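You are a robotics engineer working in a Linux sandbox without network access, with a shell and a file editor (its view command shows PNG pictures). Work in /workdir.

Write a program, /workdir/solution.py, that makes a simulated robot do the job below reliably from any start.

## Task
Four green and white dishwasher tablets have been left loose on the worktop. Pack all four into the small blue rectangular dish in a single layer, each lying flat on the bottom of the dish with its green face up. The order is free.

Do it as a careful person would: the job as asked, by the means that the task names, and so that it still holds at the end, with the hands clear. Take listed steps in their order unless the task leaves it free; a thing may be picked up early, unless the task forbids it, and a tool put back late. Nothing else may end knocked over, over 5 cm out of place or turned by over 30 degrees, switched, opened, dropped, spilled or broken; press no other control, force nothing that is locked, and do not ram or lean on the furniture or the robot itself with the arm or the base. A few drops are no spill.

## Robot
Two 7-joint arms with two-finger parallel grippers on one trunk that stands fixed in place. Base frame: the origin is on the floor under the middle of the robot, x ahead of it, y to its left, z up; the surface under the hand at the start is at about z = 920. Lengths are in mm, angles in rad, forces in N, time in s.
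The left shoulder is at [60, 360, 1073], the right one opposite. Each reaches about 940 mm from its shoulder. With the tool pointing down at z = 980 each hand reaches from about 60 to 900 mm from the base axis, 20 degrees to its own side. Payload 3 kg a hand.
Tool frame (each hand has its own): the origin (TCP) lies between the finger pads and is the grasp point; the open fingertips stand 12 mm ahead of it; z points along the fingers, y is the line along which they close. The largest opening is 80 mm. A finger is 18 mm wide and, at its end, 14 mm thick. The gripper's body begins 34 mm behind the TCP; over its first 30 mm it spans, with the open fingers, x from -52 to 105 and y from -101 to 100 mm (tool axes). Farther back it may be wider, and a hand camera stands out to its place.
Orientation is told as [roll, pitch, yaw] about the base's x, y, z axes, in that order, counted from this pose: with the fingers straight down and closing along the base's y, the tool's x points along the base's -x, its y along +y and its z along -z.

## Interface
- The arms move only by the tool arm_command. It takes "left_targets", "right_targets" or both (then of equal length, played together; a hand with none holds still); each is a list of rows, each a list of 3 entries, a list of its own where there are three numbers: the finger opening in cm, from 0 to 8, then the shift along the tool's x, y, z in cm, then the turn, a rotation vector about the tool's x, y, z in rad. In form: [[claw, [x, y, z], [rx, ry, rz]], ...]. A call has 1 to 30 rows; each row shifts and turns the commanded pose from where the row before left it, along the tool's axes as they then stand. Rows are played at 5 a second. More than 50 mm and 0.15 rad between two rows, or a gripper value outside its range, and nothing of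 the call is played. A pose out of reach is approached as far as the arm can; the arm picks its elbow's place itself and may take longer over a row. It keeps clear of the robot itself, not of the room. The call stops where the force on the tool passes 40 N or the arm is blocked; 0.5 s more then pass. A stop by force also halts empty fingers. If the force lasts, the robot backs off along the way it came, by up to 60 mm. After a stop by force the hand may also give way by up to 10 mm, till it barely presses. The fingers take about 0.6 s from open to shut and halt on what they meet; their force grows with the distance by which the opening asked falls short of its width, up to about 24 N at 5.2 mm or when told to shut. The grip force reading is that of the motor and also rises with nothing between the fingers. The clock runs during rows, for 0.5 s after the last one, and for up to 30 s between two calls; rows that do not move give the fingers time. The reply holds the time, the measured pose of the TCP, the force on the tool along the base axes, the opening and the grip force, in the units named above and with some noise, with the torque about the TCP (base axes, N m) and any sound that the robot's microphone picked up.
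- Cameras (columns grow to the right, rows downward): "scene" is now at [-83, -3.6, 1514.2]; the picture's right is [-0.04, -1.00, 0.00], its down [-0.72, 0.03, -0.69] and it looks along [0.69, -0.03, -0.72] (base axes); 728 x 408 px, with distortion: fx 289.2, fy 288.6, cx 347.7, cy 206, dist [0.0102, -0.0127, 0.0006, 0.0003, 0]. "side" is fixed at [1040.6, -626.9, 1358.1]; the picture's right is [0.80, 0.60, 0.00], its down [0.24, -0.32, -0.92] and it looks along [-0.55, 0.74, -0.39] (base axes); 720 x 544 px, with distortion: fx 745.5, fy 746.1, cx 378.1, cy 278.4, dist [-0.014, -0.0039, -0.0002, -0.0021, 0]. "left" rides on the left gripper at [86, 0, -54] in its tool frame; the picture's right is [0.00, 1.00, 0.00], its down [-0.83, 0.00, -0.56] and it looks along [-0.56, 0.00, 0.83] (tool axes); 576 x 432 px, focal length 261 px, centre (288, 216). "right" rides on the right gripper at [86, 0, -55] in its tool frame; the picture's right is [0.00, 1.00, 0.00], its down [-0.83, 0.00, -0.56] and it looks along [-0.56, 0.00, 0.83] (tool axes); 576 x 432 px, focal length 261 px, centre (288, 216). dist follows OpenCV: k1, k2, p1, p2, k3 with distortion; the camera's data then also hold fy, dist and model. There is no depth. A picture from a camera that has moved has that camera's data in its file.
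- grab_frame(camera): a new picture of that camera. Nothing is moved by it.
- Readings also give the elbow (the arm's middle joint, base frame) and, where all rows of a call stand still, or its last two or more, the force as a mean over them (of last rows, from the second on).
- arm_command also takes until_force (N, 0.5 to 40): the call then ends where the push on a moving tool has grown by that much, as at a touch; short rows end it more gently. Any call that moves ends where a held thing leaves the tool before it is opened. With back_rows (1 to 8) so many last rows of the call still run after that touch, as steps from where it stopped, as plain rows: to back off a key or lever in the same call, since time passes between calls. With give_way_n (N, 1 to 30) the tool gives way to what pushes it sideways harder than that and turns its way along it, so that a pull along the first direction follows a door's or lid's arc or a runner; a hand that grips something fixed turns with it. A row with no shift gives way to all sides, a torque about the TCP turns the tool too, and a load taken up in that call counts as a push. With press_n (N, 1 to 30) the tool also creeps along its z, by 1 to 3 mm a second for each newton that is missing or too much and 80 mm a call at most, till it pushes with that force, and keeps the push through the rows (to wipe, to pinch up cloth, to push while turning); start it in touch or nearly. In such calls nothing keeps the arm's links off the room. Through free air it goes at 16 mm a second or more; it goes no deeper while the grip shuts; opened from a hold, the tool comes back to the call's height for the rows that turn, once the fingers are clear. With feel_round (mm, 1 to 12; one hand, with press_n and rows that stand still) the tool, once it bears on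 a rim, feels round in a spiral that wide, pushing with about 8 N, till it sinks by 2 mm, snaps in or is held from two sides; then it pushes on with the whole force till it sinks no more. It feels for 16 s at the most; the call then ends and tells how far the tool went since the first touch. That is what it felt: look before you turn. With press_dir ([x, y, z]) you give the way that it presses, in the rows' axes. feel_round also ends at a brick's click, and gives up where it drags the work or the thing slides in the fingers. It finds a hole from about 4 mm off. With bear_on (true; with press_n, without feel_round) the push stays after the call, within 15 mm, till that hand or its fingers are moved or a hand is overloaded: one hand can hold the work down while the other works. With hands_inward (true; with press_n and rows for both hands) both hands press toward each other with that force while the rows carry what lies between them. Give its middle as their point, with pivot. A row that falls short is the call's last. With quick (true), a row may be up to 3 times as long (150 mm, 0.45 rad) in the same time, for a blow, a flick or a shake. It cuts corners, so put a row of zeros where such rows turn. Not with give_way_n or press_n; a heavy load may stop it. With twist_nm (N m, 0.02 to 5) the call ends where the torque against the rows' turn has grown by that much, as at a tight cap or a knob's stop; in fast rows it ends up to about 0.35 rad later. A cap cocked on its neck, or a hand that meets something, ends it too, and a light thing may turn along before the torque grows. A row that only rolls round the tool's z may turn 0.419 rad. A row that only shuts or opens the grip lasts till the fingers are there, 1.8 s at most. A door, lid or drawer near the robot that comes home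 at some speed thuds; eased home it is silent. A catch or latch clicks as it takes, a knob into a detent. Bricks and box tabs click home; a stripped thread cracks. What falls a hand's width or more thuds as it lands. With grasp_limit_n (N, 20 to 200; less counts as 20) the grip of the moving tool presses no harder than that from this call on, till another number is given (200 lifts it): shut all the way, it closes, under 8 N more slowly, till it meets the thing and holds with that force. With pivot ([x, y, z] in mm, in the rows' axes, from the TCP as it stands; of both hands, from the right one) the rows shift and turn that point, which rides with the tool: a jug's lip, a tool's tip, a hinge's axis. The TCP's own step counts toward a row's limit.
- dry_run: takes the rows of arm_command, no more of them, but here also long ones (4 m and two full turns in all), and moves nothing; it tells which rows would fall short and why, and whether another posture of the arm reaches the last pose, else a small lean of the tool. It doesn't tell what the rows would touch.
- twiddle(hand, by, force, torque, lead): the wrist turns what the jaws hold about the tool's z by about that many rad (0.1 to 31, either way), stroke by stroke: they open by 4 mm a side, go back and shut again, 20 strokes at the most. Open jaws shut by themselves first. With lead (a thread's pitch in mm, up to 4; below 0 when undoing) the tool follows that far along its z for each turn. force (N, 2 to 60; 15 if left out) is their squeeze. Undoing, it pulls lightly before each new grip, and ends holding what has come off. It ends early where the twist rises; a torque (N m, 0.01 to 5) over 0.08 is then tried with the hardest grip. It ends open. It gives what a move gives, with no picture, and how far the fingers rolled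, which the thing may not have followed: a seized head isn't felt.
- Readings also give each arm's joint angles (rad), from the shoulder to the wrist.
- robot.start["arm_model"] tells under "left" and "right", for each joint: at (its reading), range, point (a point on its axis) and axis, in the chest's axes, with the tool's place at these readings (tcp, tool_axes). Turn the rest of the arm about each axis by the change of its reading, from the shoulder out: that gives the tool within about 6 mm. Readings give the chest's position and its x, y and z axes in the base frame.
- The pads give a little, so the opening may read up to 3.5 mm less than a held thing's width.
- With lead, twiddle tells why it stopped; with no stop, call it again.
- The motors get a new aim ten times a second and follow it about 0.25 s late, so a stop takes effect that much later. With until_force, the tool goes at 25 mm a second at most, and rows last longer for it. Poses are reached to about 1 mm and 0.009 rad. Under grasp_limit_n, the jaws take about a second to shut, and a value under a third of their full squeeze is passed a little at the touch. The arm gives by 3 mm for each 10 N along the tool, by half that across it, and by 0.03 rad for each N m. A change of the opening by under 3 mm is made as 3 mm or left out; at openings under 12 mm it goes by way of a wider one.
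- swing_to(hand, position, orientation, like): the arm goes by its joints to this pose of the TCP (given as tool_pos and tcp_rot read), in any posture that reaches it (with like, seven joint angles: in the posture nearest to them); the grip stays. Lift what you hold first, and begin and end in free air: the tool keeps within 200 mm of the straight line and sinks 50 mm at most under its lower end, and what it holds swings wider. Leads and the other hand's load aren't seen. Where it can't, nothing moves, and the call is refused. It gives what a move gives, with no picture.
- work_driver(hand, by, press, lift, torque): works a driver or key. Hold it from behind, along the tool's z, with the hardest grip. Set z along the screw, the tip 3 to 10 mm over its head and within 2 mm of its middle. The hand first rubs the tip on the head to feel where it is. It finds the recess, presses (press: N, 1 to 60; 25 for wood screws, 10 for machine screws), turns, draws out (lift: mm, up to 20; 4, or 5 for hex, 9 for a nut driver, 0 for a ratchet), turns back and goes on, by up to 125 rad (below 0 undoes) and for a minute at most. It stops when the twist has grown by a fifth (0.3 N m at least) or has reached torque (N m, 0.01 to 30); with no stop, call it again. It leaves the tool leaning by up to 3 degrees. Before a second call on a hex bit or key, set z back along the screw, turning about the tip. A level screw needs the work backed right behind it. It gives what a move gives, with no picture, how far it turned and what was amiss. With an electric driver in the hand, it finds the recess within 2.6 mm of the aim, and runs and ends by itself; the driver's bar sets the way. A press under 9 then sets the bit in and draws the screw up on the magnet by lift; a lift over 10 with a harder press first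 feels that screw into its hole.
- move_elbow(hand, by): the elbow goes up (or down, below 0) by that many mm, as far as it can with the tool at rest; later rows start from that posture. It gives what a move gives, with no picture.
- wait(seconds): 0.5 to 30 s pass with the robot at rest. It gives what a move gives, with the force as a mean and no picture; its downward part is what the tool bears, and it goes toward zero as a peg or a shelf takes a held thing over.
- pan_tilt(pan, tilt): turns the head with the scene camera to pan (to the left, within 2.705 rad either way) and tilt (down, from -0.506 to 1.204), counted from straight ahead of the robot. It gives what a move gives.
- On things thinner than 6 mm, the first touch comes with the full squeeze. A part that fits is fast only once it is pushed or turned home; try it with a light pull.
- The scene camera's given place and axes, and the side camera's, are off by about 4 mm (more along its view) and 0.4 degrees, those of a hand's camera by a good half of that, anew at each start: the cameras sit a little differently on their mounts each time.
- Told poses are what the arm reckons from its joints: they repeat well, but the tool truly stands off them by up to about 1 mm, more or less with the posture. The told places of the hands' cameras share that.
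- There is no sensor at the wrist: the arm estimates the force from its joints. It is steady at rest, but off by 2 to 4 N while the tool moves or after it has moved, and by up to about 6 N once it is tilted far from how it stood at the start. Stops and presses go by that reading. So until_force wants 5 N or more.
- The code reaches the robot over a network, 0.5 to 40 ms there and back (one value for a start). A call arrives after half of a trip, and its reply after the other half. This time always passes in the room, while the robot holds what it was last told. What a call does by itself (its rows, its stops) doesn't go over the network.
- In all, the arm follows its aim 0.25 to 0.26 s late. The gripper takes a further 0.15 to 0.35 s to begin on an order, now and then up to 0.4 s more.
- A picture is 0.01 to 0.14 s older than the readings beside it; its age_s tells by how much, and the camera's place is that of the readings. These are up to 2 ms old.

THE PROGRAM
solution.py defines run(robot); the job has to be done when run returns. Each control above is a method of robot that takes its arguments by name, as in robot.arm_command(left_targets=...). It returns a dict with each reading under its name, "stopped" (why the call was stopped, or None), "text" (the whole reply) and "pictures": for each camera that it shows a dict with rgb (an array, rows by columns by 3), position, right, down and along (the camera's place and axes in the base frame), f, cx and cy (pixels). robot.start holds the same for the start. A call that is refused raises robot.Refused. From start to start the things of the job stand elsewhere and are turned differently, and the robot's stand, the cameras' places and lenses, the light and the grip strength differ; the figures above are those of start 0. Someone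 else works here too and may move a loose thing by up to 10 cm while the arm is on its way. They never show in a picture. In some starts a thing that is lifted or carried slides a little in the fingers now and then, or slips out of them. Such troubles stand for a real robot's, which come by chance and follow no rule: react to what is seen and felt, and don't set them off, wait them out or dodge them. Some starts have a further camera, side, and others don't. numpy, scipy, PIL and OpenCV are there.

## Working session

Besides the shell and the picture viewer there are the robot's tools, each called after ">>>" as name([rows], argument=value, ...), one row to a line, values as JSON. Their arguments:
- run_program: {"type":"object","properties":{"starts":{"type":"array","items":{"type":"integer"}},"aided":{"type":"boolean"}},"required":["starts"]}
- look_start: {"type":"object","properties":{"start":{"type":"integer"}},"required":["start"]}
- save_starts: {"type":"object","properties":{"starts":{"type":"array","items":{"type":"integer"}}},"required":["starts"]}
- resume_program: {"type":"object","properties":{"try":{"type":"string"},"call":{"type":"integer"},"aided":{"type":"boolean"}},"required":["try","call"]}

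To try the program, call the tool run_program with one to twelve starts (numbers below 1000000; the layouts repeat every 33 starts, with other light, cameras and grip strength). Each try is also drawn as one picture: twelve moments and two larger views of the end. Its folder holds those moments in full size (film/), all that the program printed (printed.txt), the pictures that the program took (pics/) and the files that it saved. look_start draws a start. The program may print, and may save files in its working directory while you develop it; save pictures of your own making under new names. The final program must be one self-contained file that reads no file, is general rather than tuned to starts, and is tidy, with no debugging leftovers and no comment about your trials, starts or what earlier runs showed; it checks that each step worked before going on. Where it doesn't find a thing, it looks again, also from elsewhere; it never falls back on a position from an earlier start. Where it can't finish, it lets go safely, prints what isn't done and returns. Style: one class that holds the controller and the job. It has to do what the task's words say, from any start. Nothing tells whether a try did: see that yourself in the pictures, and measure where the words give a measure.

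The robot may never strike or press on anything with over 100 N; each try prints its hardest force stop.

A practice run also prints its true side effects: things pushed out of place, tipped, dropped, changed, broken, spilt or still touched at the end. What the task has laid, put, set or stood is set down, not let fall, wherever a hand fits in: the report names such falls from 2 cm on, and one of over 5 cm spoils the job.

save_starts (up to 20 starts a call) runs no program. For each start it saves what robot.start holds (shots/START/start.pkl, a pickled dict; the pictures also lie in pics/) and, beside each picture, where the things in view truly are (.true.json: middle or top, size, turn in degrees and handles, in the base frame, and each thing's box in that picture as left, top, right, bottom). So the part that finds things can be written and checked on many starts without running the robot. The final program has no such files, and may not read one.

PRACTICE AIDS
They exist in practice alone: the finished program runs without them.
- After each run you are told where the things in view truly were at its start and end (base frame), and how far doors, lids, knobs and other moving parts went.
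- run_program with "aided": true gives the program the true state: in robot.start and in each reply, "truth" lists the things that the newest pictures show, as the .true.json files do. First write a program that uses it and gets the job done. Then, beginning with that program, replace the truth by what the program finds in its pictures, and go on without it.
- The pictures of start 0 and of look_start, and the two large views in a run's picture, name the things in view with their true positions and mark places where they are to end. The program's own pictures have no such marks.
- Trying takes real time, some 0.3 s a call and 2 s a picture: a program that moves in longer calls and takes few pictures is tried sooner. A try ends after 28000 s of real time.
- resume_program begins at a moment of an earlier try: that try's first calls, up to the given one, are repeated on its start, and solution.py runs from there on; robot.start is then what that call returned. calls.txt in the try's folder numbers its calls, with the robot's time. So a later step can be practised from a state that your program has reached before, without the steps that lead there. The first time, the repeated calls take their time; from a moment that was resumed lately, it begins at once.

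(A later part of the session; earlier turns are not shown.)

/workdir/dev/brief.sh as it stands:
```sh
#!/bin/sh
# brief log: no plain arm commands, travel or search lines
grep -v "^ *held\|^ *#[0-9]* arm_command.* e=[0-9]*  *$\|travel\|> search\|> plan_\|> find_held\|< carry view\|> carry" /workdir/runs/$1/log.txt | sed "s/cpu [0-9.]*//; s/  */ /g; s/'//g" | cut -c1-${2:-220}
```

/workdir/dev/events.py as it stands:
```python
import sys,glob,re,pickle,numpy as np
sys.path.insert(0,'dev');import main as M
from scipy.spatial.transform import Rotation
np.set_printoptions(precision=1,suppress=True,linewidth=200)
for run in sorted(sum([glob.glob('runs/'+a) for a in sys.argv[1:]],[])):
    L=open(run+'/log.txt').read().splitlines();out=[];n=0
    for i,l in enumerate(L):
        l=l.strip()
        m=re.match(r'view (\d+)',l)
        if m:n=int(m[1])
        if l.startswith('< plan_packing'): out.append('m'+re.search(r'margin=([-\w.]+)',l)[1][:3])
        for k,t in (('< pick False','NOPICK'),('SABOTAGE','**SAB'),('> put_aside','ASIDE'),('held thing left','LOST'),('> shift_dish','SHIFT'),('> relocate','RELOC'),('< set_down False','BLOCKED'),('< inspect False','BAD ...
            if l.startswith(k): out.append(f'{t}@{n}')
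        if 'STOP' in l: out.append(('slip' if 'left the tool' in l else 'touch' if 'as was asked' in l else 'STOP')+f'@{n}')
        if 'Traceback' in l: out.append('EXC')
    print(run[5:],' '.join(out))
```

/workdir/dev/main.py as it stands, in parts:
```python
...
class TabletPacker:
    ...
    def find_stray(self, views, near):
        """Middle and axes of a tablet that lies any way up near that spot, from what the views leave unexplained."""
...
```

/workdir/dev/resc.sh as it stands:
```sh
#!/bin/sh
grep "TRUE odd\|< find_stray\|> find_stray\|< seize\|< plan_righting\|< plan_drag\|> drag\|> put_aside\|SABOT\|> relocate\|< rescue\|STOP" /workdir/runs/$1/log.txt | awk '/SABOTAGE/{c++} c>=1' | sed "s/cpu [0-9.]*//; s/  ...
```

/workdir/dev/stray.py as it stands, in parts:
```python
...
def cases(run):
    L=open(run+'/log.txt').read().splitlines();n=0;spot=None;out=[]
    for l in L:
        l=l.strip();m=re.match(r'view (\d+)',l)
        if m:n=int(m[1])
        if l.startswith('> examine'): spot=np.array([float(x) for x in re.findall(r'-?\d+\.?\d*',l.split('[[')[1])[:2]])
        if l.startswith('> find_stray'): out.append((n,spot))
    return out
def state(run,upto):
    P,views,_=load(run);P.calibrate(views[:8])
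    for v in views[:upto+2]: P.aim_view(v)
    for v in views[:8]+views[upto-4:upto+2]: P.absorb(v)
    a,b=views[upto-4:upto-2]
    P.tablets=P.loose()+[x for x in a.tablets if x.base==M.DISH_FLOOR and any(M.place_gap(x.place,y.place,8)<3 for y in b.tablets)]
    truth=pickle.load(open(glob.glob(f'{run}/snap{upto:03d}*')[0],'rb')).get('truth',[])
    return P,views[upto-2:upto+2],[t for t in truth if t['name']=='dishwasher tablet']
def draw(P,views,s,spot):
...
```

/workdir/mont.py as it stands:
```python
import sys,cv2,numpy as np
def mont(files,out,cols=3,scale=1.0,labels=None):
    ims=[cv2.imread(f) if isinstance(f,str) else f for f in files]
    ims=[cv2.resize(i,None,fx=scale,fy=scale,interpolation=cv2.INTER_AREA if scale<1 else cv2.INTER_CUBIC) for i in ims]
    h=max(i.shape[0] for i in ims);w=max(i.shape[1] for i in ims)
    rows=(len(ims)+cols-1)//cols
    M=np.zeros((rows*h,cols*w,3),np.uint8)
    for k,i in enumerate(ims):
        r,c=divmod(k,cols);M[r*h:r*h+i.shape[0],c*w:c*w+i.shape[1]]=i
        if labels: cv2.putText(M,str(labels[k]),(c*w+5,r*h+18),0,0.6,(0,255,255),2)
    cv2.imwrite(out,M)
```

>>> run_program(starts=[130,132,135,138,140,160,161,162], aided=true)

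```text
start 130: the program ran to its end; ended at 254 s after 151 calls; force stops 0; side effects: none; picture: runs/016_start130/film.png
truly, at the start (base frame, mm): dishwasher tablet middle [561.0, 133.0, 927.0], turned -60.0 degrees; tablet dish top [724.0, 12.0, 924.0], turned -114.0 degrees; dishwasher tablet middle [602.0, 15.0, 927.0], turned 100.0 degrees; dishwasher tablet middle [602.0, -38.0, 927.0], turned 68.0 degrees; dishwasher tablet middle [597.0, -176.0, 927.0], turned -13.0 degrees; spoon middle [748.0, 310.0, 929.0], turned -97.0 degrees; dish brush middle [750.0, -230.0, 940.0], turned -88.0 degrees; coffee tin lid middle [805.0, 155.0, 988.0], turned -90.0 degrees; ground coffee tin middle [805.0, 155.0, 955.0], turned -90.0 degrees; right hot plate heat dial middle [843.0, -320.0, 963.0], turned to 210.0 degrees (shut 210.0, open 0.0); left hot plate heat dial middle [843.0, -90.0, 963.0], turned to 210.0 degrees (shut 210.0, open 0.0); teaspoon middle [815.0, 325.0, 927.0], turned -76.0 degrees; tablet dish middle [724.0, 12.0, 934.0], turned -114.0 degrees; mug middle [798.0, 475.0, 967.0], turned 155.0 degrees; kettle switch middle [893.0, 157.0, 958.0], turned to 0.0 degrees (shut 0.0, open 14.0); kitchen scale tare button middle [899.0, 380.0, 939.0], slid to -0.0 (shut 0.0, open 2.0)
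truly, at the end (base frame, mm): dishwasher tablet middle [727.0, -34.0, 931.0], turned -24.0 degrees; tablet dish top [724.0, 12.0, 924.0], turned -114.0 degrees; dishwasher tablet middle [763.0, 30.0, 931.0], turned 70.0 degrees; dishwasher tablet middle [735.0, -2.0, 931.0], turned -25.0 degrees; dishwasher tablet middle [703.0, 10.0, 931.0], turned 51.0 degrees; tumbler middle [755.0, 595.0, 966.0], turned -90.0 degrees
truly, parts that move: right hot plate heat dial turns from 210 (shut) to 0 (open) degrees: 210 at the start, 210 to 210 on the way, 210 at the end; left hot plate heat dial turns from 210 (shut) to 0 (open) degrees: 210 at the start, 210 to 210 on the way, 210 at the end; kettle switch turns from 0 (shut) to 14 (open) degrees: 0 at the start, 0 to 0 on the way, 0 at the end; kitchen scale tare button slides from 0 (shut) to 2 (open) mm: -0 at the start, -0 to -0 on the way, -0 at the end; store cupboard drawer slides from 0 (shut) to 585 (open) mm: 0 at the start, 0 to 0 on the way, 0 at the end; kettle lid turns from 0 (shut) to 82 (open) degrees: -0 at the start, -0 to -0 on the way, -0 at the end; top drawer slides from 0 (shut) to 585 (open) mm: 0 at the start, 0 to 0 on the way, 0 at the end
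All four tablets lie flat in the dish, green face up.

start 132: the program ran to its end; ended at 396 s after 232 calls; force stops 0; side effects: none; picture: runs/016_start132/film.png
truly, at the start (base frame, mm): dishwasher tablet middle [633.0, 173.0, 927.0], turned -18.0 degrees; tablet dish top [840.0, 33.0, 924.0], turned -89.0 degrees; dishwasher tablet middle [701.0, 64.0, 927.0], turned 107.0 degrees; dishwasher tablet middle [755.0, -73.0, 927.0], turned 179.0 degrees; dishwasher tablet middle [645.0, -211.0, 927.0], turned -41.0 degrees; spoon middle [798.0, 310.0, 929.0], turned -97.0 degrees; dish brush middle [800.0, -230.0, 940.0], turned -88.0 degrees; coffee tin lid middle [855.0, 155.0, 988.0], turned -90.0 degrees; ground coffee tin middle [855.0, 155.0, 955.0], turned -90.0 degrees; left hot plate heat dial middle [893.0, -90.0, 963.0], turned to 210.0 degrees (shut 210.0, open 0.0); teaspoon middle [865.0, 325.0, 927.0], turned -76.0 degrees; right hot plate heat dial middle [893.0, -320.0, 963.0], turned to 210.0 degrees (shut 210.0, open 0.0); tablet dish middle [840.0, 33.0, 934.0], turned -89.0 degrees; mug middle [848.0, 475.0, 967.0], turned 155.0 degrees
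truly, at the end (base frame, mm): dishwasher tablet middle [816.0, 56.0, 931.0], turned -161.0 degrees; tablet dish top [802.0, 27.0, 924.0], turned -72.0 degrees; dishwasher tablet middle [830.0, 8.0, 931.0], turned -162.0 degrees; dishwasher tablet middle [791.0, -1.0, 931.0], turned -161.0 degrees; dishwasher tablet middle [789.0, 26.0, 931.0], turned 19.0 degrees
truly, parts that move: left hot plate heat dial turns from 210 (shut) to 0 (open) degrees: 210 at the start, 210 to 210 on the way, 210 at the end; right hot plate heat dial turns from 210 (shut) to 0 (open) degrees: 210 at the start, 210 to 210 on the way, 210 at the end; kettle lid turns from 0 (shut) to 82 (open) degrees: -0 at the start, -0 to -0 on the way, -0 at the end; kettle switch turns from 0 (shut) to 14 (open) degrees: 0 at the start, 0 to 0 on the way, 0 at the end; store cupboard drawer slides from 0 (shut) to 585 (open) mm: 0 at the start, 0 to 0 on the way, 0 at the end; top drawer slides from 0 (shut) to 585 (open) mm: 0 at the start, 0 to 0 on the way, 0 at the end; second drawer slides from 0 (shut) to 585 (open) mm: 0 at the start, 0 to 0 on the way, 0 at the end
All four tablets lie flat in the dish, green face up.

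start 135: the program ran to its end; ended at 800 s after 480 calls; force stops 0; side effects: none; picture: runs/016_start135/film.png
truly, at the start (base frame, mm): dishwasher tablet middle [671.0, 272.0, 927.0], turned -23.0 degrees; tablet dish top [750.0, 72.0, 924.0], turned -14.0 degrees; dishwasher tablet middle [603.0, 183.0, 927.0], turned 48.0 degrees; dishwasher tablet middle [633.0, 54.0, 927.0], turned 25.0 degrees; dishwasher tablet middle [523.0, -69.0, 927.0], turned -61.0 degrees; spoon middle [748.0, 360.0, 929.0], turned -97.0 degrees; coffee tin lid middle [805.0, 205.0, 988.0], turned -90.0 degrees; ground coffee tin middle [805.0, 205.0, 955.0], turned -90.0 degrees; teaspoon middle [815.0, 375.0, 927.0], turned -76.0 degrees; dish brush middle [750.0, -180.0, 940.0], turned -88.0 degrees; tablet dish middle [750.0, 72.0, 934.0], turned -14.0 degrees; mug middle [798.0, 525.0, 967.0], turned 155.0 degrees; kettle switch middle [893.0, 207.0, 958.0], turned to 0.0 degrees (shut 0.0, open 14.0); kitchen scale tare button middle [899.0, 430.0, 939.0], slid to -0.0 (shut 0.0, open 2.0); left hot plate heat dial middle [843.0, -40.0, 963.0], turned to 210.0 degrees (shut 210.0, open 0.0); kettle lid middle [991.0, 259.0, 1135.0], turned to -0.0 degrees (shut 0.0, open 82.0)
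truly, at the end (base frame, mm): dishwasher tablet middle [749.0, 58.0, 931.0], turned -74.0 degrees; tablet dish top [750.0, 72.0, 924.0], turned -14.0 degrees; dishwasher tablet middle [783.0, 70.0, 931.0], turned -164.0 degrees; dishwasher tablet middle [739.0, 100.0, 931.0], turned -14.0 degrees; dishwasher tablet middle [708.0, 75.0, 931.0], turned 166.0 degrees; spoon middle [748.0, 360.0, 929.0], turned -97.0 degrees; tumbler middle [755.0, 645.0, 966.0], turned -90.0 degrees
truly, parts that move: kettle switch turns from 0 (shut) to 14 (open) degrees: 0 at the start, 0 to 0 on the way, 0 at the end; kitchen scale tare button slides from 0 (shut) to 2 (open) mm: -0 at the start, -0 to -0 on the way, -0 at the end; left hot plate heat dial turns from 210 (shut) to 0 (open) degrees: 210 at the start, 210 to 210 on the way, 210 at the end; kettle lid turns from 0 (shut) to 82 (open) degrees: -0 at the start, -0 to -0 on the way, -0 at the end; right hot plate heat dial turns from 210 (shut) to 0 (open) degrees: 210 at the start, 210 to 210 on the way, 210 at the end; store cupboard drawer slides from 0 (shut) to 585 (open) mm: 0 at the start, 0 to 0 on the way, 0 at the end; top drawer slides from 0 (shut) to 585 (open) mm: 0 at the start, 0 to 0 on the way, 0 at the end
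All four tablets lie flat in the dish, green face up.

start 138: the program ran to its end; ended at 327 s after 209 calls; force stops 0; side effects: none; picture: runs/016_start138/film.png
truly, at the start (base frame, mm): dishwasher tablet middle [552.0, 190.0, 927.0], turned 40.0 degrees; tablet dish top [729.0, 66.0, 924.0], turned -163.0 degrees; dishwasher tablet middle [545.0, 63.0, 927.0], turned 179.0 degrees; dishwasher tablet middle [612.0, -6.0, 927.0], turned -154.0 degrees; dishwasher tablet middle [611.0, -199.0, 927.0], turned -84.0 degrees; dish brush middle [750.0, -180.0, 940.0], turned -88.0 degrees; right hot plate heat dial middle [843.0, -270.0, 963.0], turned to 210.0 degrees (shut 210.0, open 0.0); left hot plate heat dial middle [843.0, -40.0, 963.0], turned to 210.0 degrees (shut 210.0, open 0.0); spoon middle [748.0, 360.0, 929.0], turned -97.0 degrees; tablet dish middle [729.0, 66.0, 934.0], turned -163.0 degrees; coffee tin lid middle [805.0, 205.0, 988.0], turned -90.0 degrees; ground coffee tin middle [805.0, 205.0, 955.0], turned -90.0 degrees; store cupboard drawer middle [714.0, -132.0, 723.0], slid to 0.0 (shut 0.0, open 585.0)
truly, at the end (base frame, mm): dishwasher tablet middle [723.0, 89.0, 931.0], turned 18.0 degrees; tablet dish top [730.0, 65.0, 924.0], turned -162.0 degrees; dishwasher tablet middle [728.0, 47.0, 931.0], turned -152.0 degrees; dishwasher tablet middle [771.0, 77.0, 931.0], turned 108.0 degrees; dishwasher tablet middle [688.0, 50.0, 931.0], turned 107.0 degrees; spoon middle [748.0, 360.0, 929.0], turned -97.0 degrees; tumbler middle [755.0, 645.0, 966.0], turned -90.0 degrees
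truly, parts that move: right hot plate heat dial turns from 210 (shut) to 0 (open) degrees: 210 at the start, 210 to 210 on the way, 210 at the end; left hot plate heat dial turns from 210 (shut) to 0 (open) degrees: 210 at the start, 210 to 210 on the way, 210 at the end; store cupboard drawer slides from 0 (shut) to 585 (open) mm: 0 at the start, 0 to 0 on the way, 0 at the end; kettle switch turns from 0 (shut) to 14 (open) degrees: 0 at the start, 0 to 0 on the way, 0 at the end; kettle lid turns from 0 (shut) to 82 (open) degrees: -0 at the start, -0 to -0 on the way, -0 at the end; top drawer slides from 0 (shut) to 585 (open) mm: 0 at the start, 0 to 0 on the way, 0 at the end; second drawer slides from 0 (shut) to 585 (open) mm: 0 at the start, 0 to 0 on the way, 0 at the end
All four tablets lie flat in the dish, green face up.

start 140: the program ran to its end; ended at 340 s after 213 calls; force stops 0; side effects: none; picture: runs/016_start140/film.png
truly, at the start (base frame, mm): dishwasher tablet middle [520.0, 200.0, 927.0], turned -90.0 degrees; tablet dish top [613.0, 67.0, 924.0], turned -79.0 degrees; dishwasher tablet middle [590.0, 170.0, 927.0], turned 160.0 degrees; dishwasher tablet middle [495.0, 8.0, 927.0], turned -160.0 degrees; dishwasher tablet middle [594.0, -118.0, 927.0], turned -118.0 degrees; dish brush middle [700.0, -180.0, 940.0], turned -88.0 degrees; spoon middle [698.0, 360.0, 929.0], turned -97.0 degrees; tablet dish middle [613.0, 67.0, 934.0], turned -79.0 degrees; left hot plate heat dial middle [793.0, -40.0, 963.0], turned to 210.0 degrees (shut 210.0, open 0.0); coffee tin lid middle [755.0, 205.0, 988.0], turned -90.0 degrees; right hot plate heat dial middle [793.0, -270.0, 963.0], turned to 210.0 degrees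 (shut 210.0, open 0.0); ground coffee tin middle [755.0, 205.0, 955.0], turned -90.0 degrees; teaspoon middle [765.0, 375.0, 927.0], turned -76.0 degrees; mug middle [748.0, 525.0, 967.0], turned 155.0 degrees; kettle switch middle [843.0, 207.0, 958.0], turned to 0.0 degrees (shut 0.0, open 14.0); kitchen scale tare button middle [849.0, 430.0, 939.0], slid to -0.0 (shut 0.0, open 2.0)
truly, at the end (base frame, mm): dishwasher tablet middle [593.0, 64.0, 931.0], turned -80.0 degrees; tablet dish top [614.0, 67.0, 924.0], turned -79.0 degrees; dishwasher tablet middle [604.0, 107.0, 931.0], turned -169.0 degrees; dishwasher tablet middle [639.0, 61.0, 931.0], turned -80.0 degrees; dishwasher tablet middle [595.0, 24.0, 931.0], turned 92.0 degrees; spoon middle [698.0, 360.0, 929.0], turned -97.0 degrees; tumbler middle [705.0, 645.0, 966.0], turned -90.0 degrees; mug middle [748.0, 525.0, 967.0], turned 155.0 degrees
truly, parts that move: left hot plate heat dial turns from 210 (shut) to 0 (open) degrees: 210 at the start, 210 to 210 on the way, 210 at the end; right hot plate heat dial turns from 210 (shut) to 0 (open) degrees: 210 at the start, 210 to 210 on the way, 210 at the end; kettle switch turns from 0 (shut) to 14 (open) degrees: 0 at the start, 0 to 0 on the way, 0 at the end; kitchen scale tare button slides from 0 (shut) to 2 (open) mm: -0 at the start, -0 to -0 on the way, -0 at the end; store cupboard drawer slides from 0 (shut) to 585 (open) mm: 0 at the start, 0 to 0 on the way, 0 at the end; kettle lid turns from 0 (shut) to 82 (open) degrees: -0 at the start, -0 to -0 on the way, -0 at the end; top drawer slides from 0 (shut) to 585 (open) mm: 0 at the start, 0 to 0 on the way, 0 at the end
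All four tablets lie flat in the dish, green face up.

start 160: the program ran to its end; ended at 265 s after 160 calls; force stops 0; side effects: none; picture: runs/016_start160/film.png
truly, at the start (base frame, mm): dishwasher tablet middle [583.0, 176.0, 927.0], turned -22.0 degrees; tablet dish top [745.0, 25.0, 924.0], turned 89.0 degrees; dishwasher tablet middle [607.0, 49.0, 927.0], turned 26.0 degrees; dishwasher tablet middle [643.0, -123.0, 927.0], turned -95.0 degrees; dishwasher tablet middle [670.0, -200.0, 927.0], turned 104.0 degrees; dish brush middle [750.0, -230.0, 940.0], turned -88.0 degrees; coffee tin lid middle [805.0, 155.0, 988.0], turned -90.0 degrees; spoon middle [748.0, 310.0, 929.0], turned -97.0 degrees; ground coffee tin middle [805.0, 155.0, 955.0], turned -90.0 degrees; tablet dish middle [745.0, 25.0, 934.0], turned 89.0 degrees; right hot plate heat dial middle [843.0, -320.0, 963.0], turned to 210.0 degrees (shut 210.0, open 0.0); left hot plate heat dial middle [843.0, -90.0, 963.0], turned to 210.0 degrees (shut 210.0, open 0.0); teaspoon middle [815.0, 325.0, 927.0], turned -76.0 degrees
truly, at the end (base frame, mm): dishwasher tablet middle [774.0, -2.0, 931.0], turned -91.0 degrees; tablet dish top [745.0, 25.0, 924.0], turned 89.0 degrees; dishwasher tablet middle [735.0, -1.0, 931.0], turned -1.0 degrees; dishwasher tablet middle [753.0, 57.0, 931.0], turned -170.0 degrees; dishwasher tablet middle [747.0, 28.0, 931.0], turned -171.0 degrees; tumbler middle [755.0, 595.0, 966.0], turned -90.0 degrees
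truly, parts that move: right hot plate heat dial turns from 210 (shut) to 0 (open) degrees: 210 at the start, 210 to 210 on the way, 210 at the end; left hot plate heat dial turns from 210 (shut) to 0 (open) degrees: 210 at the start, 210 to 210 on the way, 210 at the end; kettle switch turns from 0 (shut) to 14 (open) degrees: 0 at the start, 0 to 0 on the way, 0 at the end; kitchen scale tare button slides from 0 (shut) to 2 (open) mm: -0 at the start, -0 to -0 on the way, -0 at the end; store cupboard drawer slides from 0 (shut) to 585 (open) mm: 0 at the start, 0 to 0 on the way, 0 at the end; top drawer slides from 0 (shut) to 585 (open) mm: 0 at the start, 0 to 0 on the way, 0 at the end; second drawer slides from 0 (shut) to 585 (open) mm: 0 at the start, 0 to 0 on the way, 0 at the end
All four tablets lie flat in the dish, green face up.

start 161: the program ran to its end; ended at 1181 s after 743 calls; force stops 0; side effects: tablet tipped; picture: runs/016_start161/film.png
truly, at the start (base frame, mm): dishwasher tablet middle [586.0, 124.0, 927.0], turned -112.0 degrees; tablet dish top [802.0, 7.0, 924.0], turned -69.0 degrees; dishwasher tablet middle [700.0, 68.0, 927.0], turned 98.0 degrees; dishwasher tablet middle [686.0, -28.0, 927.0], turned -30.0 degrees; dishwasher tablet middle [717.0, -244.0, 927.0], turned -109.0 degrees; dish brush middle [800.0, -230.0, 940.0], turned -88.0 degrees; coffee tin lid middle [855.0, 155.0, 988.0], turned -90.0 degrees; spoon middle [798.0, 310.0, 929.0], turned -97.0 degrees; ground coffee tin middle [855.0, 155.0, 955.0], turned -90.0 degrees; right hot plate heat dial middle [893.0, -320.0, 963.0], turned to 210.0 degrees (shut 210.0, open 0.0); left hot plate heat dial middle [893.0, -90.0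, 963.0], turned to 210.0 degrees (shut 210.0, open 0.0); teaspoon middle [865.0, 325.0, 927.0], turned -76.0 degrees; tablet dish middle [802.0, 7.0, 934.0], turned -69.0 degrees; mug middle [848.0, 475.0, 967.0], turned 155.0 degrees; kettle switch middle [943.0, 157.0, 958.0], turned to 0.0 degrees (shut 0.0, open 14.0); kettle lid middle [1041.0, 209.0, 1135.0], turned to -0.0 degrees (shut 0.0, open 82.0)
truly, at the end (base frame, mm): dishwasher tablet middle [801.0, 31.0, 931.0], turned -176.0 degrees; tablet dish top [779.0, 6.0, 924.0], turned -84.0 degrees; dishwasher tablet middle [754.0, 51.0, 936.0], turned 167.0 degrees; dishwasher tablet middle [782.0, -5.0, 931.0], turned 144.0 degrees; dishwasher tablet middle [717.0, -244.0, 927.0], turned -109.0 degrees
truly, parts that move: right hot plate heat dial turns from 210 (shut) to 0 (open) degrees: 210 at the start, 210 to 210 on the way, 210 at the end; left hot plate heat dial turns from 210 (shut) to 0 (open) degrees: 210 at the start, 210 to 210 on the way, 210 at the end; kettle switch turns from 0 (shut) to 14 (open) degrees: 0 at the start, 0 to 0 on the way, 0 at the end; kettle lid turns from 0 (shut) to 82 (open) degrees: -0 at the start, -0 to -0 on the way, -0 at the end; store cupboard drawer slides from 0 (shut) to 585 (open) mm: 0 at the start, 0 to 0 on the way, 0 at the end; top drawer slides from 0 (shut) to 585 (open) mm: 0 at the start, 0 to 0 on the way, 0 at the end
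Not done: only 2 of 4 tablets were seen lying flat in the dish.

start 162: the program ran to its end; ended at 320 s after 184 calls; force stops 0; side effects: none; picture: runs/016_start162/film.png
truly, at the start (base frame, mm): dishwasher tablet middle [479.0, 61.0, 927.0], turned 11.0 degrees; tablet dish top [715.0, -30.0, 924.0], turned -90.0 degrees; dishwasher tablet middle [635.0, -73.0, 927.0], turned -36.0 degrees; dishwasher tablet middle [520.0, -132.0, 927.0], turned -6.0 degrees; dishwasher tablet middle [415.0, -259.0, 927.0], turned 140.0 degrees; coffee tin lid middle [755.0, 105.0, 988.0], turned -90.0 degrees; spoon middle [698.0, 260.0, 929.0], turned -97.0 degrees; ground coffee tin middle [755.0, 105.0, 955.0], turned -90.0 degrees; teaspoon middle [765.0, 275.0, 927.0], turned -76.0 degrees; mug middle [748.0, 425.0, 967.0], turned 155.0 degrees; dish brush middle [700.0, -280.0, 940.0], turned -88.0 degrees; kettle switch middle [843.0, 107.0, 958.0], turned to 0.0 degrees (shut 0.0, open 14.0); kettle lid middle [941.0, 159.0, 1135.0], turned to -0.0 degrees (shut 0.0, open 82.0); tablet dish middle [715.0, -30.0, 934.0], turned -90.0 degrees; kitchen scale tare button middle [849.0, 330.0, 939.0], slid to -0.0 (shut 0.0, open 2.0); kettle middle [940.0, 132.0, 1034.0], turned -90.0 degrees
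truly, at the end (base frame, mm): dishwasher tablet middle [654.0, -65.0, 939.0], turned 2.0 degrees; tablet dish top [677.0, -37.0, 924.0], turned -90.0 degrees; dishwasher tablet middle [702.0, -46.0, 931.0], turned -86.0 degrees; dishwasher tablet middle [678.0, -53.0, 931.0], turned -86.0 degrees; dishwasher tablet middle [676.0, 4.0, 931.0], turned -170.0 degrees; tumbler middle [705.0, 545.0, 966.0], turned -90.0 degrees; dish brush middle [700.0, -280.0, 940.0], turned -88.0 degrees; mug middle [748.0, 425.0, 967.0], turned 155.0 degrees; spoon middle [698.0, 260.0, 929.0], turned -97.0 degrees; espresso cup middle [755.0, 640.0, 948.0], turned -140.0 degrees
truly, parts that move: kettle switch turns from 0 (shut) to 14 (open) degrees: 0 at the start, 0 to 0 on the way, 0 at the end; kettle lid turns from 0 (shut) to 82 (open) degrees: -0 at the start, -0 to -0 on the way, -0 at the end; kitchen scale tare button slides from 0 (shut) to 2 (open) mm: -0 at the start, -0 to -0 on the way, -0 at the end; right hot plate heat dial turns from 210 (shut) to 0 (open) degrees: 210 at the start, 210 to 210 on the way, 210 at the end; left hot plate heat dial turns from 210 (shut) to 0 (open) degrees: 210 at the start, 210 to 210 on the way, 210 at the end; store cupboard drawer slides from 0 (shut) to 585 (open) mm: 0 at the start, 0 to 0 on the way, 0 at the end; top drawer slides from 0 (shut) to 585 (open) mm: 0 at the start, 0 to 0 on the way, 0 at the end
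All four tablets lie flat in the dish, green face up.
```

```bash
cd /workdir; python3 dev/events.py '016*' | cut -c1-800; sh dev/brief.sh 016_start162 330 | tail -14; ls runs/016_start162/snap* | tail -1
```

```text
016_start130 survey@0 m5.8 NOPICK@9 exam@11 m5.8 m5.8 m5.8 **SAB@25 exam@27 RESCUE@31 ASIDE@31 exam@34 m3.2 **SAB@40 exam@42 m7.2 **SAB@48 exam@50
016_start132 survey@0 m-6. RELOC@8 ASIDE@9 exam@12 m-9. SHIFT@16 m4.5 **SAB@21 exam@23 m4.5 m4.1 slip@32 exam@34 m3.9 **SAB@40 exam@42 RESCUE@46 ASIDE@46 exam@49 RESCUE@53 ASIDE@53 exam@56 m4.1 m4.0 **SAB@66 exam@68 m4.2
016_start135 survey@0 m3.5 m4.2 exam@16 m3.1 **SAB@22 exam@24 RESCUE@28 ASIDE@28 exam@31 RESCUE@35 ASIDE@35 exam@38 RESCUE@42 ASIDE@42 exam@45 m3.5 **SAB@51 exam@53 RESCUE@57 ASIDE@57 exam@60 m3.5 **SAB@66 exam@68 RESCUE@72 ASIDE@72 touch@73 exam@75 RESCUE@79 ASIDE@79 touch@80 exam@82 RESCUE@86 ASIDE@86 touch@87 exam@89 RESCUE@93 ASIDE@93 touch@94 exam@96 RESCUE@100 ASIDE@100 touch@101 touch@102 exam@104 RESCUE@108 ASIDE@108 exam@111 RESCUE@115 ASIDE@115 slip@115 exam@117 RESCUE@121 ASIDE@121 slip@121 exam@123 RESCUE@127 ASIDE@127 exam@130 RESCUE@134 ASIDE@134 slip@135 exam@137 m4.3 m4.3 m4.2
016_start138 survey@0 m5.8 m6.0 **SAB@14 exam@16 RESCUE@20 ASIDE@20 exam@23 m6.0 NOPICK@28 exam@30 m6.0 **SAB@36 exam@38 m4.5 **SAB@44 exam@46 RESCUE@50 ASIDE@50 exam@53 RESCUE@57 ASIDE@57 exam@60 m4.3 m6.0
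016_start140 survey@0 m6.0 m6.0 **SAB@14 exam@16 RESCUE@20 ASIDE@20 touch@21 exam@23 RESCUE@27 ASIDE@27 exam@30 m6.0 **SAB@36 exam@38 m6.0 NOPICK@43 exam@45 m6.0 m6.0 **SAB@55 exam@57 RESCUE@61 ASIDE@61 exam@64 m6.0
016_start160 survey@0 m5.5 **SAB@10 exam@12 m4.3 m4.3 **SAB@22 exam@24 RESCUE@28 ASIDE@28 exam@31 m4.3 **SAB@37 exam@39 m1.3 RELOC@43 ASIDE@44 exam@47 m1.4
016_start161 survey@0 m4.5 m4.4 **SAB@14 exam@16 RESCUE@20 ASIDE@20 exam@23 m4.5 **SAB@29 exam@31 m-25 RELOC@35 ASIDE@36 exam@39 m-25 SHIFT@43 m1.2 **SAB@48 exam@50 RESCUE@54 touch@54 NOSEIZE@54 exam@56 RESCUE@60 touch@60 NOSEIZE@60 exam@62 RESCUE@66 touch@66 NOSEIZE@66 exam@68 RESCUE@72 touch@72 NOSEIZE@72 exam@74 RESCUE@78 touch@78 NOSEIZE@78 exam@80 RESCUE@84 touch@84 NOSEIZE@84 exam@86 RESCUE@90 touch@90 NOSEIZE@90 exam@92 RESCUE@96 touch@96 NOSEIZE@96 exam@98 RESCUE@102 touch@102 NOSEIZE@102 exam@104 RESCUE@108 touch@108 NOSEIZE@108 exam@110 RESCUE@114 touch@114 NOSEIZE@114 exam@116 RESCUE@120 touch@120 NOSEIZE@120 exam@122 RESCUE@126 touch@126 NOSEIZE@126 exam@128 RESCUE@132 touch@132 NOSEIZE@132 exam@134 RESCUE@138 touch@138 NOSEIZE@138 exam@140 RESCUE@144 touch@144 NOSEIZE@144 exam
016_start162 survey@0 m4.3 m3.8 **SAB@14 exam@16 m-11 RELOC@20 ASIDE@21 exam@24 m-11 SHIFT@28 m2.0 m2.2 **SAB@41 exam@43 RESCUE@47 ASIDE@47 exam@50 m1.5 **SAB@56 exam@58
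 view 57 right dish ([676.24 -38.93 1.57], err[-0.8 -1.9 0.1]) [([674.96 2.98 0.18], 924.0, err[-1. -1. 0.3]), ([700.85 -47.49 1.64], 924.0, err[-1.1 -1.5 -0.2])] known 0 3
 TRUE odd [([654.0, -65.0, 939.0], 31, 2.0)]
 view 58 right dish ([676.18 -38.64 1.57], err[-0.8 -1.6 0.1]) [([674.85 3.03 0.17], 924.0, err[-1.1 -1. -0. ]), ([657.96 -71.22 2.9 ], 924.0, err[ 4. -6.2 -15.8]), ([700.9 -47.48 1.63], 924.0, err[-1.1 -1.5 -0.7])] known 0 3
 < inspect True 
 > examine t=294.9 [[654.47 -61.78]] 
 view 59 right dish ([676.04 -38.93 1.57], err[-1. -1.9 0.1]) [([674.81 3.12 0.18], 924.0, err[-1.2 -0.9 0. ])] known 0 2
 view 60 right dish ([675.84 -38.74 1.57], err[-1.2 -1.7 0.2]) [([674.9 3.15 0.18], 924.0, err[-1.1 -0.8 0.1]), ([700.75 -47.48 1.63], 924.0, err[-1.2 -1.5 -0.6])] known 0 2
 view 61 right dish ([676.14 -38.56 1.57], err[-0.9 -1.6 0.1]) [([674.85 3.25 0.18], 924.0, err[-1.1 -0.8 0.4]), ([700.91 -47.42 1.63], 924.0, err[-1.1 -1.4 -0.9])] known 0 2
 view 62 right dish ([676.42 -38.88 1.57], err[-0.6 -1.9 0.1]) [([674.91 3.14 0.17], 924.0, err[-1.1 -0.9 -0.4]), ([700.75 -47.52 1.62], 924.0, err[-1.3 -1.5 -0.9])] known 0 2
 > find_stray t=304.2 
 < find_stray {middle=[663.66 -63.06 933.64], axes=[[-0.96 0.27 -0.01] [-0.27 -0.96 0.11] [ 0.02 0.11 0.99]]} 
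 > find_stray t=304.2 
 < find_stray {middle=[675.89 -54.41 931.01], axes=[[ 0.03 1. 0.02] [-1. 0.03 0.05] [ 0.05 -0.02 1. ]]} 
 > abandon t=304.2 [] 
runs/016_start162/snap062_right.pkl
```

```bash
cd /workdir; sh dev/resc.sh 016_start161 150 | grep -v "> find_stray\|< rescue True" | head -60
```

```text
 SABOTAGE [63. 3.] -2
 TRUE odd [([774.0, 64.0, 955.0], 0, 21.0)]
 < find_stray {middle=[774.46 63.86 952.17], axes=[[ 0.94 -0.35 0.04] [ 0.35 0.94 -0.04] [-0.02 0.05 1. ]]} 
 < plan_righting {hand=left, pose=[774.46 63.86 960.17 -2.78 0. ], span=25.00, opening=39.64, cost=0.03, end_pitch=-0.02} 
 < seize True 
 > put_aside t=89.9 [-0.02] 
 < seize True 
 SABOTAGE [-11. 27.] -18
 > relocate t=145.5 [[{place=[700.36 69.26 1.7 ], base=920.00}]] 
 < seize True 
 > put_aside t=161.7 [0.00] 
 < seize True 
 SABOTAGE [58. 9.] -7
 TRUE odd [([745.0, 57.0, 936.0], 90, 166.0)]
 < find_stray {middle=[744.87 57.85 936.82], axes=[[-0.97 -0.04 -0.24] [ 0.25 -0.1 -0.96] [ 0.02 -0.99 0.11]]} 
 < plan_righting {hand=left, pose=[744.41 64.16 950.82 1.32 0. ], span=35.00, opening=43.47, cost=1.98, end_pitch=-0.80} 
 #160 arm_command l n=10 t=252.4 p=[744.6 64.3 960.5] r=[0. 0. 1.32] F=[-0.7 1.2 2.3] w=43.0 e=1248 STOP the force on the tool changed by as much as w
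 < seize False 
 < find_stray {middle=[745.27 57.92 936.67], axes=[[ 0.97 0.04 -0.25] [-0.25 0.07 -0.97] [-0.02 1. 0.08]]} 
 < plan_righting {hand=left, pose=[745.24 65.77 950.51 1.32 -0.2 ], span=35.00, opening=43.47, cost=2.26, end_pitch=-0.80} 
 #179 arm_command l n=10 t=285.7 p=[745.6 65.5 961.5] r=[-0. 0.2 1.32] F=[-0.9 1.1 2.2] w=43.0 e=1253 STOP the force on the tool changed by as much as
 < seize False 
 < find_stray {middle=[744.96 58.12 936.59], axes=[[-0.96 -0.02 -0.26] [ 0.26 -0.07 -0.96] [-0. -1. 0.08]]} 
 < plan_righting {hand=left, pose=[744.61 64.44 950.59 -1.84 0. ], span=35.00, opening=43.07, cost=2.28, end_pitch=0.52} 
 #197 arm_command l n=10 t=313.8 p=[745.1 64.6 960.2] r=[ 0. 0. -1.84] F=[-1.3 0.2 0.9] w=43.0 e=1236 STOP the force on the tool changed by as much as
 < seize False 
 < find_stray {middle=[744.9 57.92 936.29], axes=[[-0.97 -0.01 -0.23] [ 0.23 -0.07 -0.97] [-0. -1. 0.07]]} 
 < plan_righting {hand=left, pose=[744.9 57.92 950.29 -1.8 0. ], span=35.00, opening=43.05, cost=2.11, end_pitch=0.52} 
 #214 arm_command l n=10 t=333.7 p=[745. 57.6 960.7] r=[-0. 0. -1.8] F=[-0.7 1. 0.9] w=43.0 e=1234 STOP the force on the tool changed by as much as wa
 < seize False 
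 TRUE odd [([744.0, 57.0, 936.0], 90, 166.0)]
 < find_stray {middle=[744.85 58.1 936.46], axes=[[ 0.97 0.02 -0.25] [-0.25 0.05 -0.97] [-0.01 1. 0.05]]} 
 < plan_righting {hand=left, pose=[744.44 64.41 950.46 1.31 0. ], span=35.00, opening=43.22, cost=2.37, end_pitch=-0.80} 
 #232 arm_command l n=10 t=361.6 p=[744.4 63.9 960.4] r=[ 0. -0. 1.31] F=[-0.1 -0.7 2.3] w=43.0 e=1250 STOP the force on the tool changed by as much a
 < seize False 
 < find_stray {middle=[744.42 58.22 936.26], axes=[[-0.97 -0.02 -0.24] [ 0.24 -0.07 -0.97] [ 0. -1. 0.07]]} 
 < plan_righting {hand=left, pose=[744.42 58.22 950.26 1.32 0. ], span=35.00, opening=43.00, cost=2.20, end_pitch=-0.80} 
 #251 arm_command l n=10 t=393.6 p=[744.2 58. 960.4] r=[0. 0. 1.32] F=[-1.6 0.1 2.4] w=43.0 e=1248 STOP the force on the tool changed by as much as wa
 < seize False 
 < find_stray {middle=[744.24 58.17 936.42], axes=[[-0.97 -0.03 -0.25] [ 0.25 -0.07 -0.97] [ 0.01 -1. 0.07]]} 
 < plan_righting {hand=left, pose=[744.24 58.17 950.42 -1.82 0. ], span=35.00, opening=43.26, cost=2.44, end_pitch=0.52} 
 #269 arm_command l n=10 t=419.7 p=[744.7 58.3 960.5] r=[ 0. 0. -1.82] F=[-0.1 -0.9 0.7] w=43.0 e=1239 STOP the force on the tool changed by as much a
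 < seize False 
 < find_stray {middle=[744.29 58.22 936.45], axes=[[ 0.97 0.03 -0.25] [-0.25 0.05 -0.97] [-0.02 1. 0.05]]} 
 < plan_righting {hand=left, pose=[744.26 66.07 950.29 -1.82 0.2 ], span=35.00, opening=43.42, cost=2.54, end_pitch=0.52} 
 #286 arm_command l n=10 t=441.9 p=[744.4 66.2 961.4] r=[-0. -0.2 -1.83] F=[-1.6 0. 0.8] w=43.0 e=1245 STOP the force on the tool changed by as much a
 < seize False 
 < find_stray {middle=[744.42 58.01 936.65], axes=[[-0.97 -0.03 -0.23] [ 0.24 -0.09 -0.97] [ 0.01 -1. 0.09]]} 
 < plan_righting {hand=left, pose=[744.27 65.86 950.49 1.33 -0.2 ], span=35.00, opening=43.31, cost=2.59, end_pitch=-0.80} 
 #304 arm_command l n=10 t=469.5 p=[744.7 65.6 961.5] r=[0. 0.2 1.33] F=[0.2 0.7 2.2] w=43.0 e=1256 STOP the force on the tool changed by as much as w
 < seize False 
 < find_stray {middle=[744.31 57.93 936.73], axes=[[ 0.97 0.03 -0.26] [-0.26 0.1 -0.96] [ 0. 0.99 0.1 ]]} 
 < plan_righting {hand=left, pose=[744.35 65.77 950.58 -1.83 0.2 ], span=35.00, opening=43.05, cost=2.77, end_pitch=0.52} 
 #322 arm_command l n=10 t=498.8 p=[745. 66. 961.5] r=[ 0. -0.2 -1.84] F=[ 0.2 -0.9 1.4] w=43.0 e=1248 STOP the force on the tool changed by as much a
 < seize False 
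 < find_stray {middle=[744.23 57.85 936.62], axes=[[ 0.97 0.04 -0.25] [-0.25 0.09 -0.96] [-0.01 1. 0.1 ]]} 
 < plan_righting {hand=left, pose=[744.21 65.7 950.46 1.32 -0.2 ], span=35.00, opening=43.35, cost=2.85, end_pitch=-0.80} 
 #340 arm_command l n=10 t=528.8 p=[744.2 65.9 961.3] r=[0. 0.2 1.32] F=[-0.9 0.7 2.8] w=43.0 e=1255 STOP the force on the tool changed by as much as 
 < seize False 
 < find_stray {middle=[744.22 58.34 936.61], axes=[[ 0.97 0.02 -0.24] [-0.24 0.07 -0.97] [ 0. 1. 0.07]]} 
```

```bash
cd /workdir; cat > /tmp/t.py <<'E'
import sys;sys.path.insert(0,'/workdir/dev')
from stray import *
run,n='runs/016_start162',62
spot=dict(cases(run))[n]
P,views,truth=state(run,n)
s=P.find_stray(views,spot);print(len(P.tablets),s.middle,s.area,s.extent,truth)
mont(draw(P,views,s,spot)+draw(P,views,None,s.middle[:2]),'/tmp/a.png',4,1.0)
E
python3 /tmp/t.py
```

```text
2 [664.  -62.8 934.9] 746.1376010501992 991.6236481481359 [{'name': 'dishwasher tablet', 'centre': [654.0, -65.0, 939.0], 'size': [35.0, 25.0, 13.0], 'yaw': 2.0, 'tilt': 31, 'foot_top_z': [924.0, 953.0]}, {'name': 'dishwasher tablet', 'centre': [702.0, -46.0, 931.0], 'size': [35.0, 25.0, 13.0], 'yaw': -86.0, 'tilt': 0, 'foot_top_z': [924.0, 937.0]}, {'name': 'dishwasher tablet', 'centre': [678.0, -53.0, 931.0], 'size': [35.0, 25.0, 13.0], 'yaw': -86.0, 'tilt': 0, 'foot_top_z': [924.0, 937.0]}, {'name': 'dishwasher tablet', 'centre': [676.0, 4.0, 931.0], 'size': [35.0, 25.0, 13.0], 'yaw': -170.0, 'tilt': 0, 'foot_top_z': [924.0, 937.0]}]
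```

View /tmp/a.png

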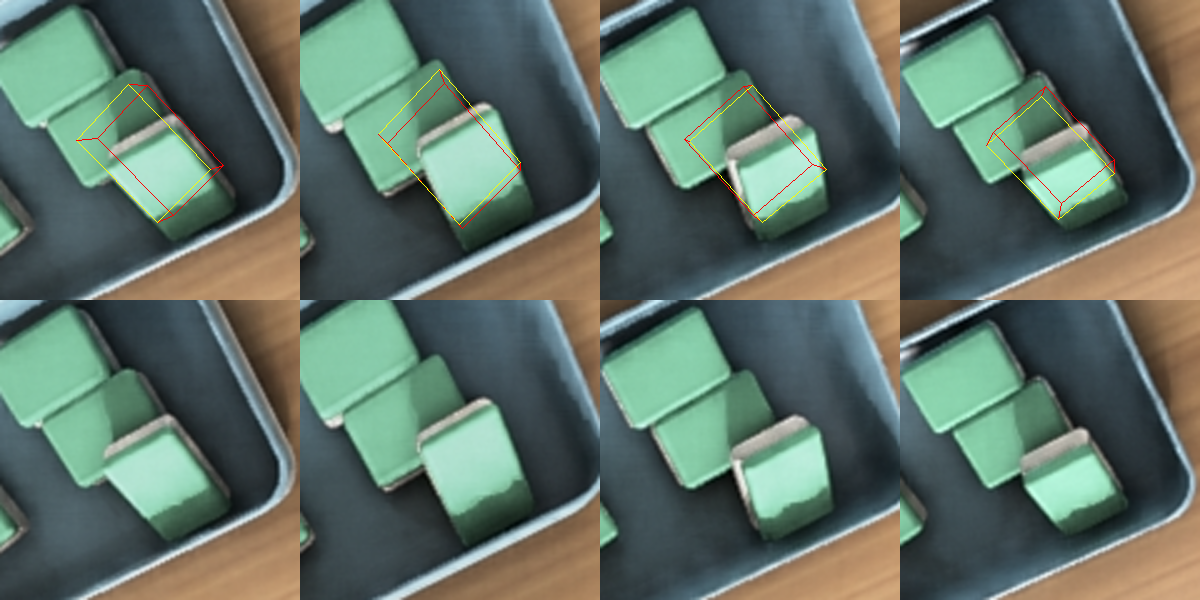

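```bash
cd /workdir; sh dev/resc.sh 016_start135 190 | grep -v "> find_stray\|< rescue True\|< seize True" | awk '/SABOTAGE/{c++} c>=3' | head -52; grep -A14 "> put_aside t=4[0-9][0-9]" runs/016_start135/log.txt | grep -v "view\|travel" | cut -c1-170 | head -30
```

```text
 SABOTAGE [40. -1.] -25
 TRUE odd [([710.0, 84.0, 944.0], 0, -18.0)]
 < find_stray {middle=[710.94 84.8 942.5 ], axes=[[-0.94 -0.33 0.05] [ 0.33 -0.94 -0.06] [ 0.07 -0.04 1. ]]} 
 < plan_righting {hand=left, pose=[709.44 85.33 950.34 -0.34 0.2 ], span=25.00, opening=39.60, cost=0.20, end_pitch=0.27} 
 > put_aside t=360.2 [0.27] 
 #221 arm_command l n=10 t=367.2 p=[523.2 135.6 946. ] r=[-0. -0.27 -0.34] F=[-0.1 -1. -0.2] w=24.6 e=1388 STOP the force on the tool changed by as much as was asked; the commanded pose now 
 TRUE odd [([527.0, 134.0, 940.0], 0, -20.0)]
 < find_stray {middle=[528.14 134.45 937.05], axes=[[ 0.94 0.34 0.06] [-0.34 0.94 -0.05] [-0.07 0.03 1. ]]} 
 < plan_righting {hand=left, pose=[528.14 134.45 945.05 -3.49 0. ], span=25.00, opening=39.48, cost=0.02, end_pitch=-0.07} 
 > put_aside t=395.4 [-0.07] 
 #243 arm_command l n=10 t=400.3 p=[524.5 134.8 946.1] r=[0. 0.07 2.79] F=[-0.6 0.2 0.6] w=24.8 e=1384 STOP the force on the tool changed by as much as was asked; the commanded pose now lies
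 TRUE odd [([524.0, 135.0, 940.0], 0, -20.0)]
 < find_stray {middle=[525.58 134.89 936.62], axes=[[ 0.94 0.33 -0.05] [-0.33 0.94 0.01] [ 0.05 0.01 1. ]]} 
 < plan_righting {hand=left, pose=[525.58 134.89 944.62 -3.48 0. ], span=25.00, opening=39.12, cost=0.02, end_pitch=0.05} 
 > put_aside t=426.4 [0.05] 
 #265 arm_command l n=10 t=431.4 p=[525. 136. 944.9] r=[ 0. -0.04 2.8 ] F=[-0.2 0.7 0.6] w=24.8 e=1379 STOP the force on the tool changed by as much as was asked; the commanded pose now lies
 TRUE odd [([524.0, 136.0, 940.0], 0, -19.0)]
 < find_stray {middle=[524.68 136.29 936.52], axes=[[-0.94 -0.33 0.09] [ 0.32 -0.94 -0.06] [ 0.1 -0.02 0.99]]} 
 < plan_righting {hand=left, pose=[524.68 136.29 944.52 -0.33 0. ], span=25.00, opening=39.40, cost=0.02, end_pitch=0.10} 
 > put_aside t=461.0 [0.10] 
 #287 arm_command l n=10 t=466.1 p=[524.2 134.4 945.2] r=[ 0. -0.1 -0.34] F=[-1. 1.6 0. ] w=24.8 e=1384 STOP the force on the tool changed by as much as was asked; the commanded pose now lie
 TRUE odd [([524.0, 134.0, 940.0], 0, -20.0)]
 < find_stray {middle=[525.6 135.22 936.97], axes=[[-0.93 -0.35 0.08] [ 0.34 -0.94 -0.05] [ 0.1 -0.02 0.99]]} 
 < plan_righting {hand=left, pose=[525.6 135.22 944.97 -0.35 0. ], span=25.00, opening=39.35, cost=0.02, end_pitch=0.10} 
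 > put_aside t=495.9 [0.10] 
 #309 arm_command l n=10 t=500.8 p=[524.8 135.4 948.9] r=[-0. -0.1 -0.35] F=[-1.6 0.3 0.2] w=24.6 e=1385 STOP the force on the tool changed by as much as was asked; the commanded pose now li
 #314 arm_command l n=10 t=506.4 p=[509. 135.2 947.1] r=[ 0. -0.1 -0.35] F=[-0.9 -0.3 0.5] w=24.6 e=1388 STOP the force on the tool changed by as much as was asked; the commanded pose now li
 TRUE odd [([502.0, 138.0, 936.0], 38, -20.0)]
 < find_stray {middle=[526.73 134.42 928.97], axes=[[-0.92 -0.35 0.18] [ 0.34 -0.94 -0.06] [ 0.19 0.01 0.98]]} 
 < find_stray {middle=[499.56 140.01 937.18], axes=[[-0.5 0.32 0.8 ] [ 0.19 0.95 -0.26] [-0.85 0.02 -0.53]]} 
 < plan_righting {hand=left, pose=[503.32 138.73 944.12 -3.47 0.52], span=25.00, opening=39.82, cost=1.02, end_pitch=-0.80} 
 > put_aside t=541.6 [-0.80] 
 TRUE odd [([499.0, -116.0, 927.0], 180, 162.0)]
 < find_stray {middle=[ 499.63 -115.49 926.77], axes=[[-0.95 0.31 -0.04] [ 0.31 0.95 0.02] [ 0.04 0. -1. ]]} 
 < plan_righting {hand=right, pose=[ 498.41 -119.28 937.39 1.26 0.52], span=35.00, opening=49.53, cost=1.91, end_pitch=-0.80} 
 > put_aside t=584.0 [-0.80] 
 #357 arm_command r n=15 t=585.4 p=[ 499.3 -119.2 973.6] r=[ 0. -0.38 1.26] F=[-1.1 -0.5 -1.5] w=25.5 e=1394 STOP the held thing left the tool; the commanded pose is now the measured one 
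 TRUE odd [([499.0, -115.0, 927.0], 180, 162.0)]
 < find_stray {middle=[ 497.78 -113.51 926.4 ], axes=[[ 0.95 -0.31 -0.01] [-0.31 -0.95 -0.02] [ 0. 0.02 -1. ]]} 
 < plan_righting {hand=right, pose=[ 496.53 -117.29 937.39 1.25 0.52], span=35.00, opening=49.00, cost=1.91, end_pitch=-0.80} 
 > put_aside t=613.8 [-0.80] 
 #374 arm_command r n=15 t=615.2 p=[ 500.3 -118.1 974.6] r=[-0. -0.29 1.25] F=[-0.9 -0.3 1.4] w=24.6 e=1394 STOP the held thing left the tool; the commanded pose is now the measured one 
 TRUE odd [([502.0, -125.0, 927.0], 180, 134.0)]
 < find_stray {middle=[ 501.52 -123.84 926.23], axes=[[ 0.71 -0.7 0.01] [-0.7 -0.71 0. ] [ 0. -0.01 -1. ]]} 
 < plan_righting {hand=left, pose=[ 498.72 -126.66 937.39 0.79 0.52], span=35.00, opening=49.04, cost=1.91, end_pitch=-0.80} 
 > put_aside t=649.2 [-0.80] 
 TRUE odd [([513.0, -134.0, 932.0], 90, 134.0)]
 < find_stray {middle=[ 514.27 -132.87 932.52], axes=[[-0.69 -0.06 -0.72] [ 0.72 -0.05 -0.69] [ 0. -1. 0.08]]} 
 < plan_righting {hand=left, pose=[ 510.14 -136.85 938.09 -2.38 -0.8 ], span=35.00, opening=49.08, cost=0.26, end_pitch=0.52} 
 > put_aside t=690.5 [0.52] 
 #418 arm_command l n=10 t=696.1 p=[ 513.1 -131.9 964.6] r=[-0. -0.52 -2.37] F=[1.1 1.2 0.9] w=24.8 e=1290 STOP the held thing left the tool; the commanded pose is now the measured one 
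   > put_aside t=426.4 [0.05] 
     > carry t=426.4 [[525.07 135.38 934.82  -3.48   0.05]] 
         held [ 1.1  0.6 -3.9] 3
         #262 arm_command l n=5 t=428.0 p=[525.2 135.2 979.9] r=[-0.   -0.05  2.8 ] F=[ 1.2 -0.2  0.1] w=24.8 e=1385  
     > set_down t=428.0 [[525.07 135.38 934.82  -3.48   0.05]] 
       held [ 1.2  0.5 -3.9] 3
       #264 arm_command l n=1 t=429.1 p=[525.3 135.1 979.9] r=[ 0.   -0.05  2.8 ] F=[ 1.1 -0.2  0.1] w=24.8 e=1385  
       held [ 0.9  0.3 -3.9] 2
       #265 arm_command l n=10 t=431.4 p=[525.  136.  944.9] r=[ 0.   -0.04  2.8 ] F=[-0.2  0.7  0.6] w=24.8 e=1379 STOP stopped in row 9 (left hand): the force on the to
       held [ 0.9  0.3 -4.9] 0
       #266 arm_command l n=1 t=432.6 p=[525.  136.  944.9] r=[ 0.   -0.04  2.8 ] F=[ 0.1  0.5 -0.1] w=28.6 e=1379  
--
   > put_aside t=461.0 [0.10] 
     > carry t=461.0 [[523.96 135.19 934.79  -0.33   0.1 ]] 
         held [ 0.4 -0.3 -3.9] 5
         #284 arm_command l n=5 t=462.6 p=[523.7 135.4 979.9] r=[ 0.   -0.1  -0.33] F=[-0.6 -0.8 -0.3] w=24.8 e=1390  
     > set_down t=462.6 [[523.96 135.19 934.79  -0.33   0.1 ]] 
       held [ 0.4 -0.4 -3.8] 5
       #286 arm_command l n=1 t=463.8 p=[523.7 135.5 979.8] r=[ 0.   -0.1  -0.33] F=[-0.6 -0.8 -0.1] w=24.8 e=1390  
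       held [-0.1 -0.4 -3.2] 5
       #287 arm_command l n=10 t=466.1 p=[524.2 134.4 945.2] r=[ 0.   -0.1  -0.34] F=[-1.   1.6  0. ] w=24.8 e=1384 STOP stopped in row 9 (left hand): the force on the to
       held [-0.  -0.5 -5.2] 0
       #288 arm_command l n=1 t=467.3 p=[524.2 134.5 945.2] r=[-0.01 -0.1  -0.34] F=[-0.2  1.3  0. ] w=28.6 e=1384  
--
   > put_aside t=495.9 [0.10] 
     > carry t=495.9 [[524.18 135.56 934.81  -0.35   0.1 ]] 
         held [ 0.3 -0.3 -6.7] 6
         #306 arm_command l n=5 t=497.5 p=[523.8 135.4 980.7] r=[-0.   -0.1  -0.36] F=[-1.9 -0.3 -1.3] w=24.6 e=1390  
     > set_down t=497.5 [[524.18 135.56 934.81  -0.35   0.1 ]] 
       held [ 0.3 -0.3 -7.5] 6
```

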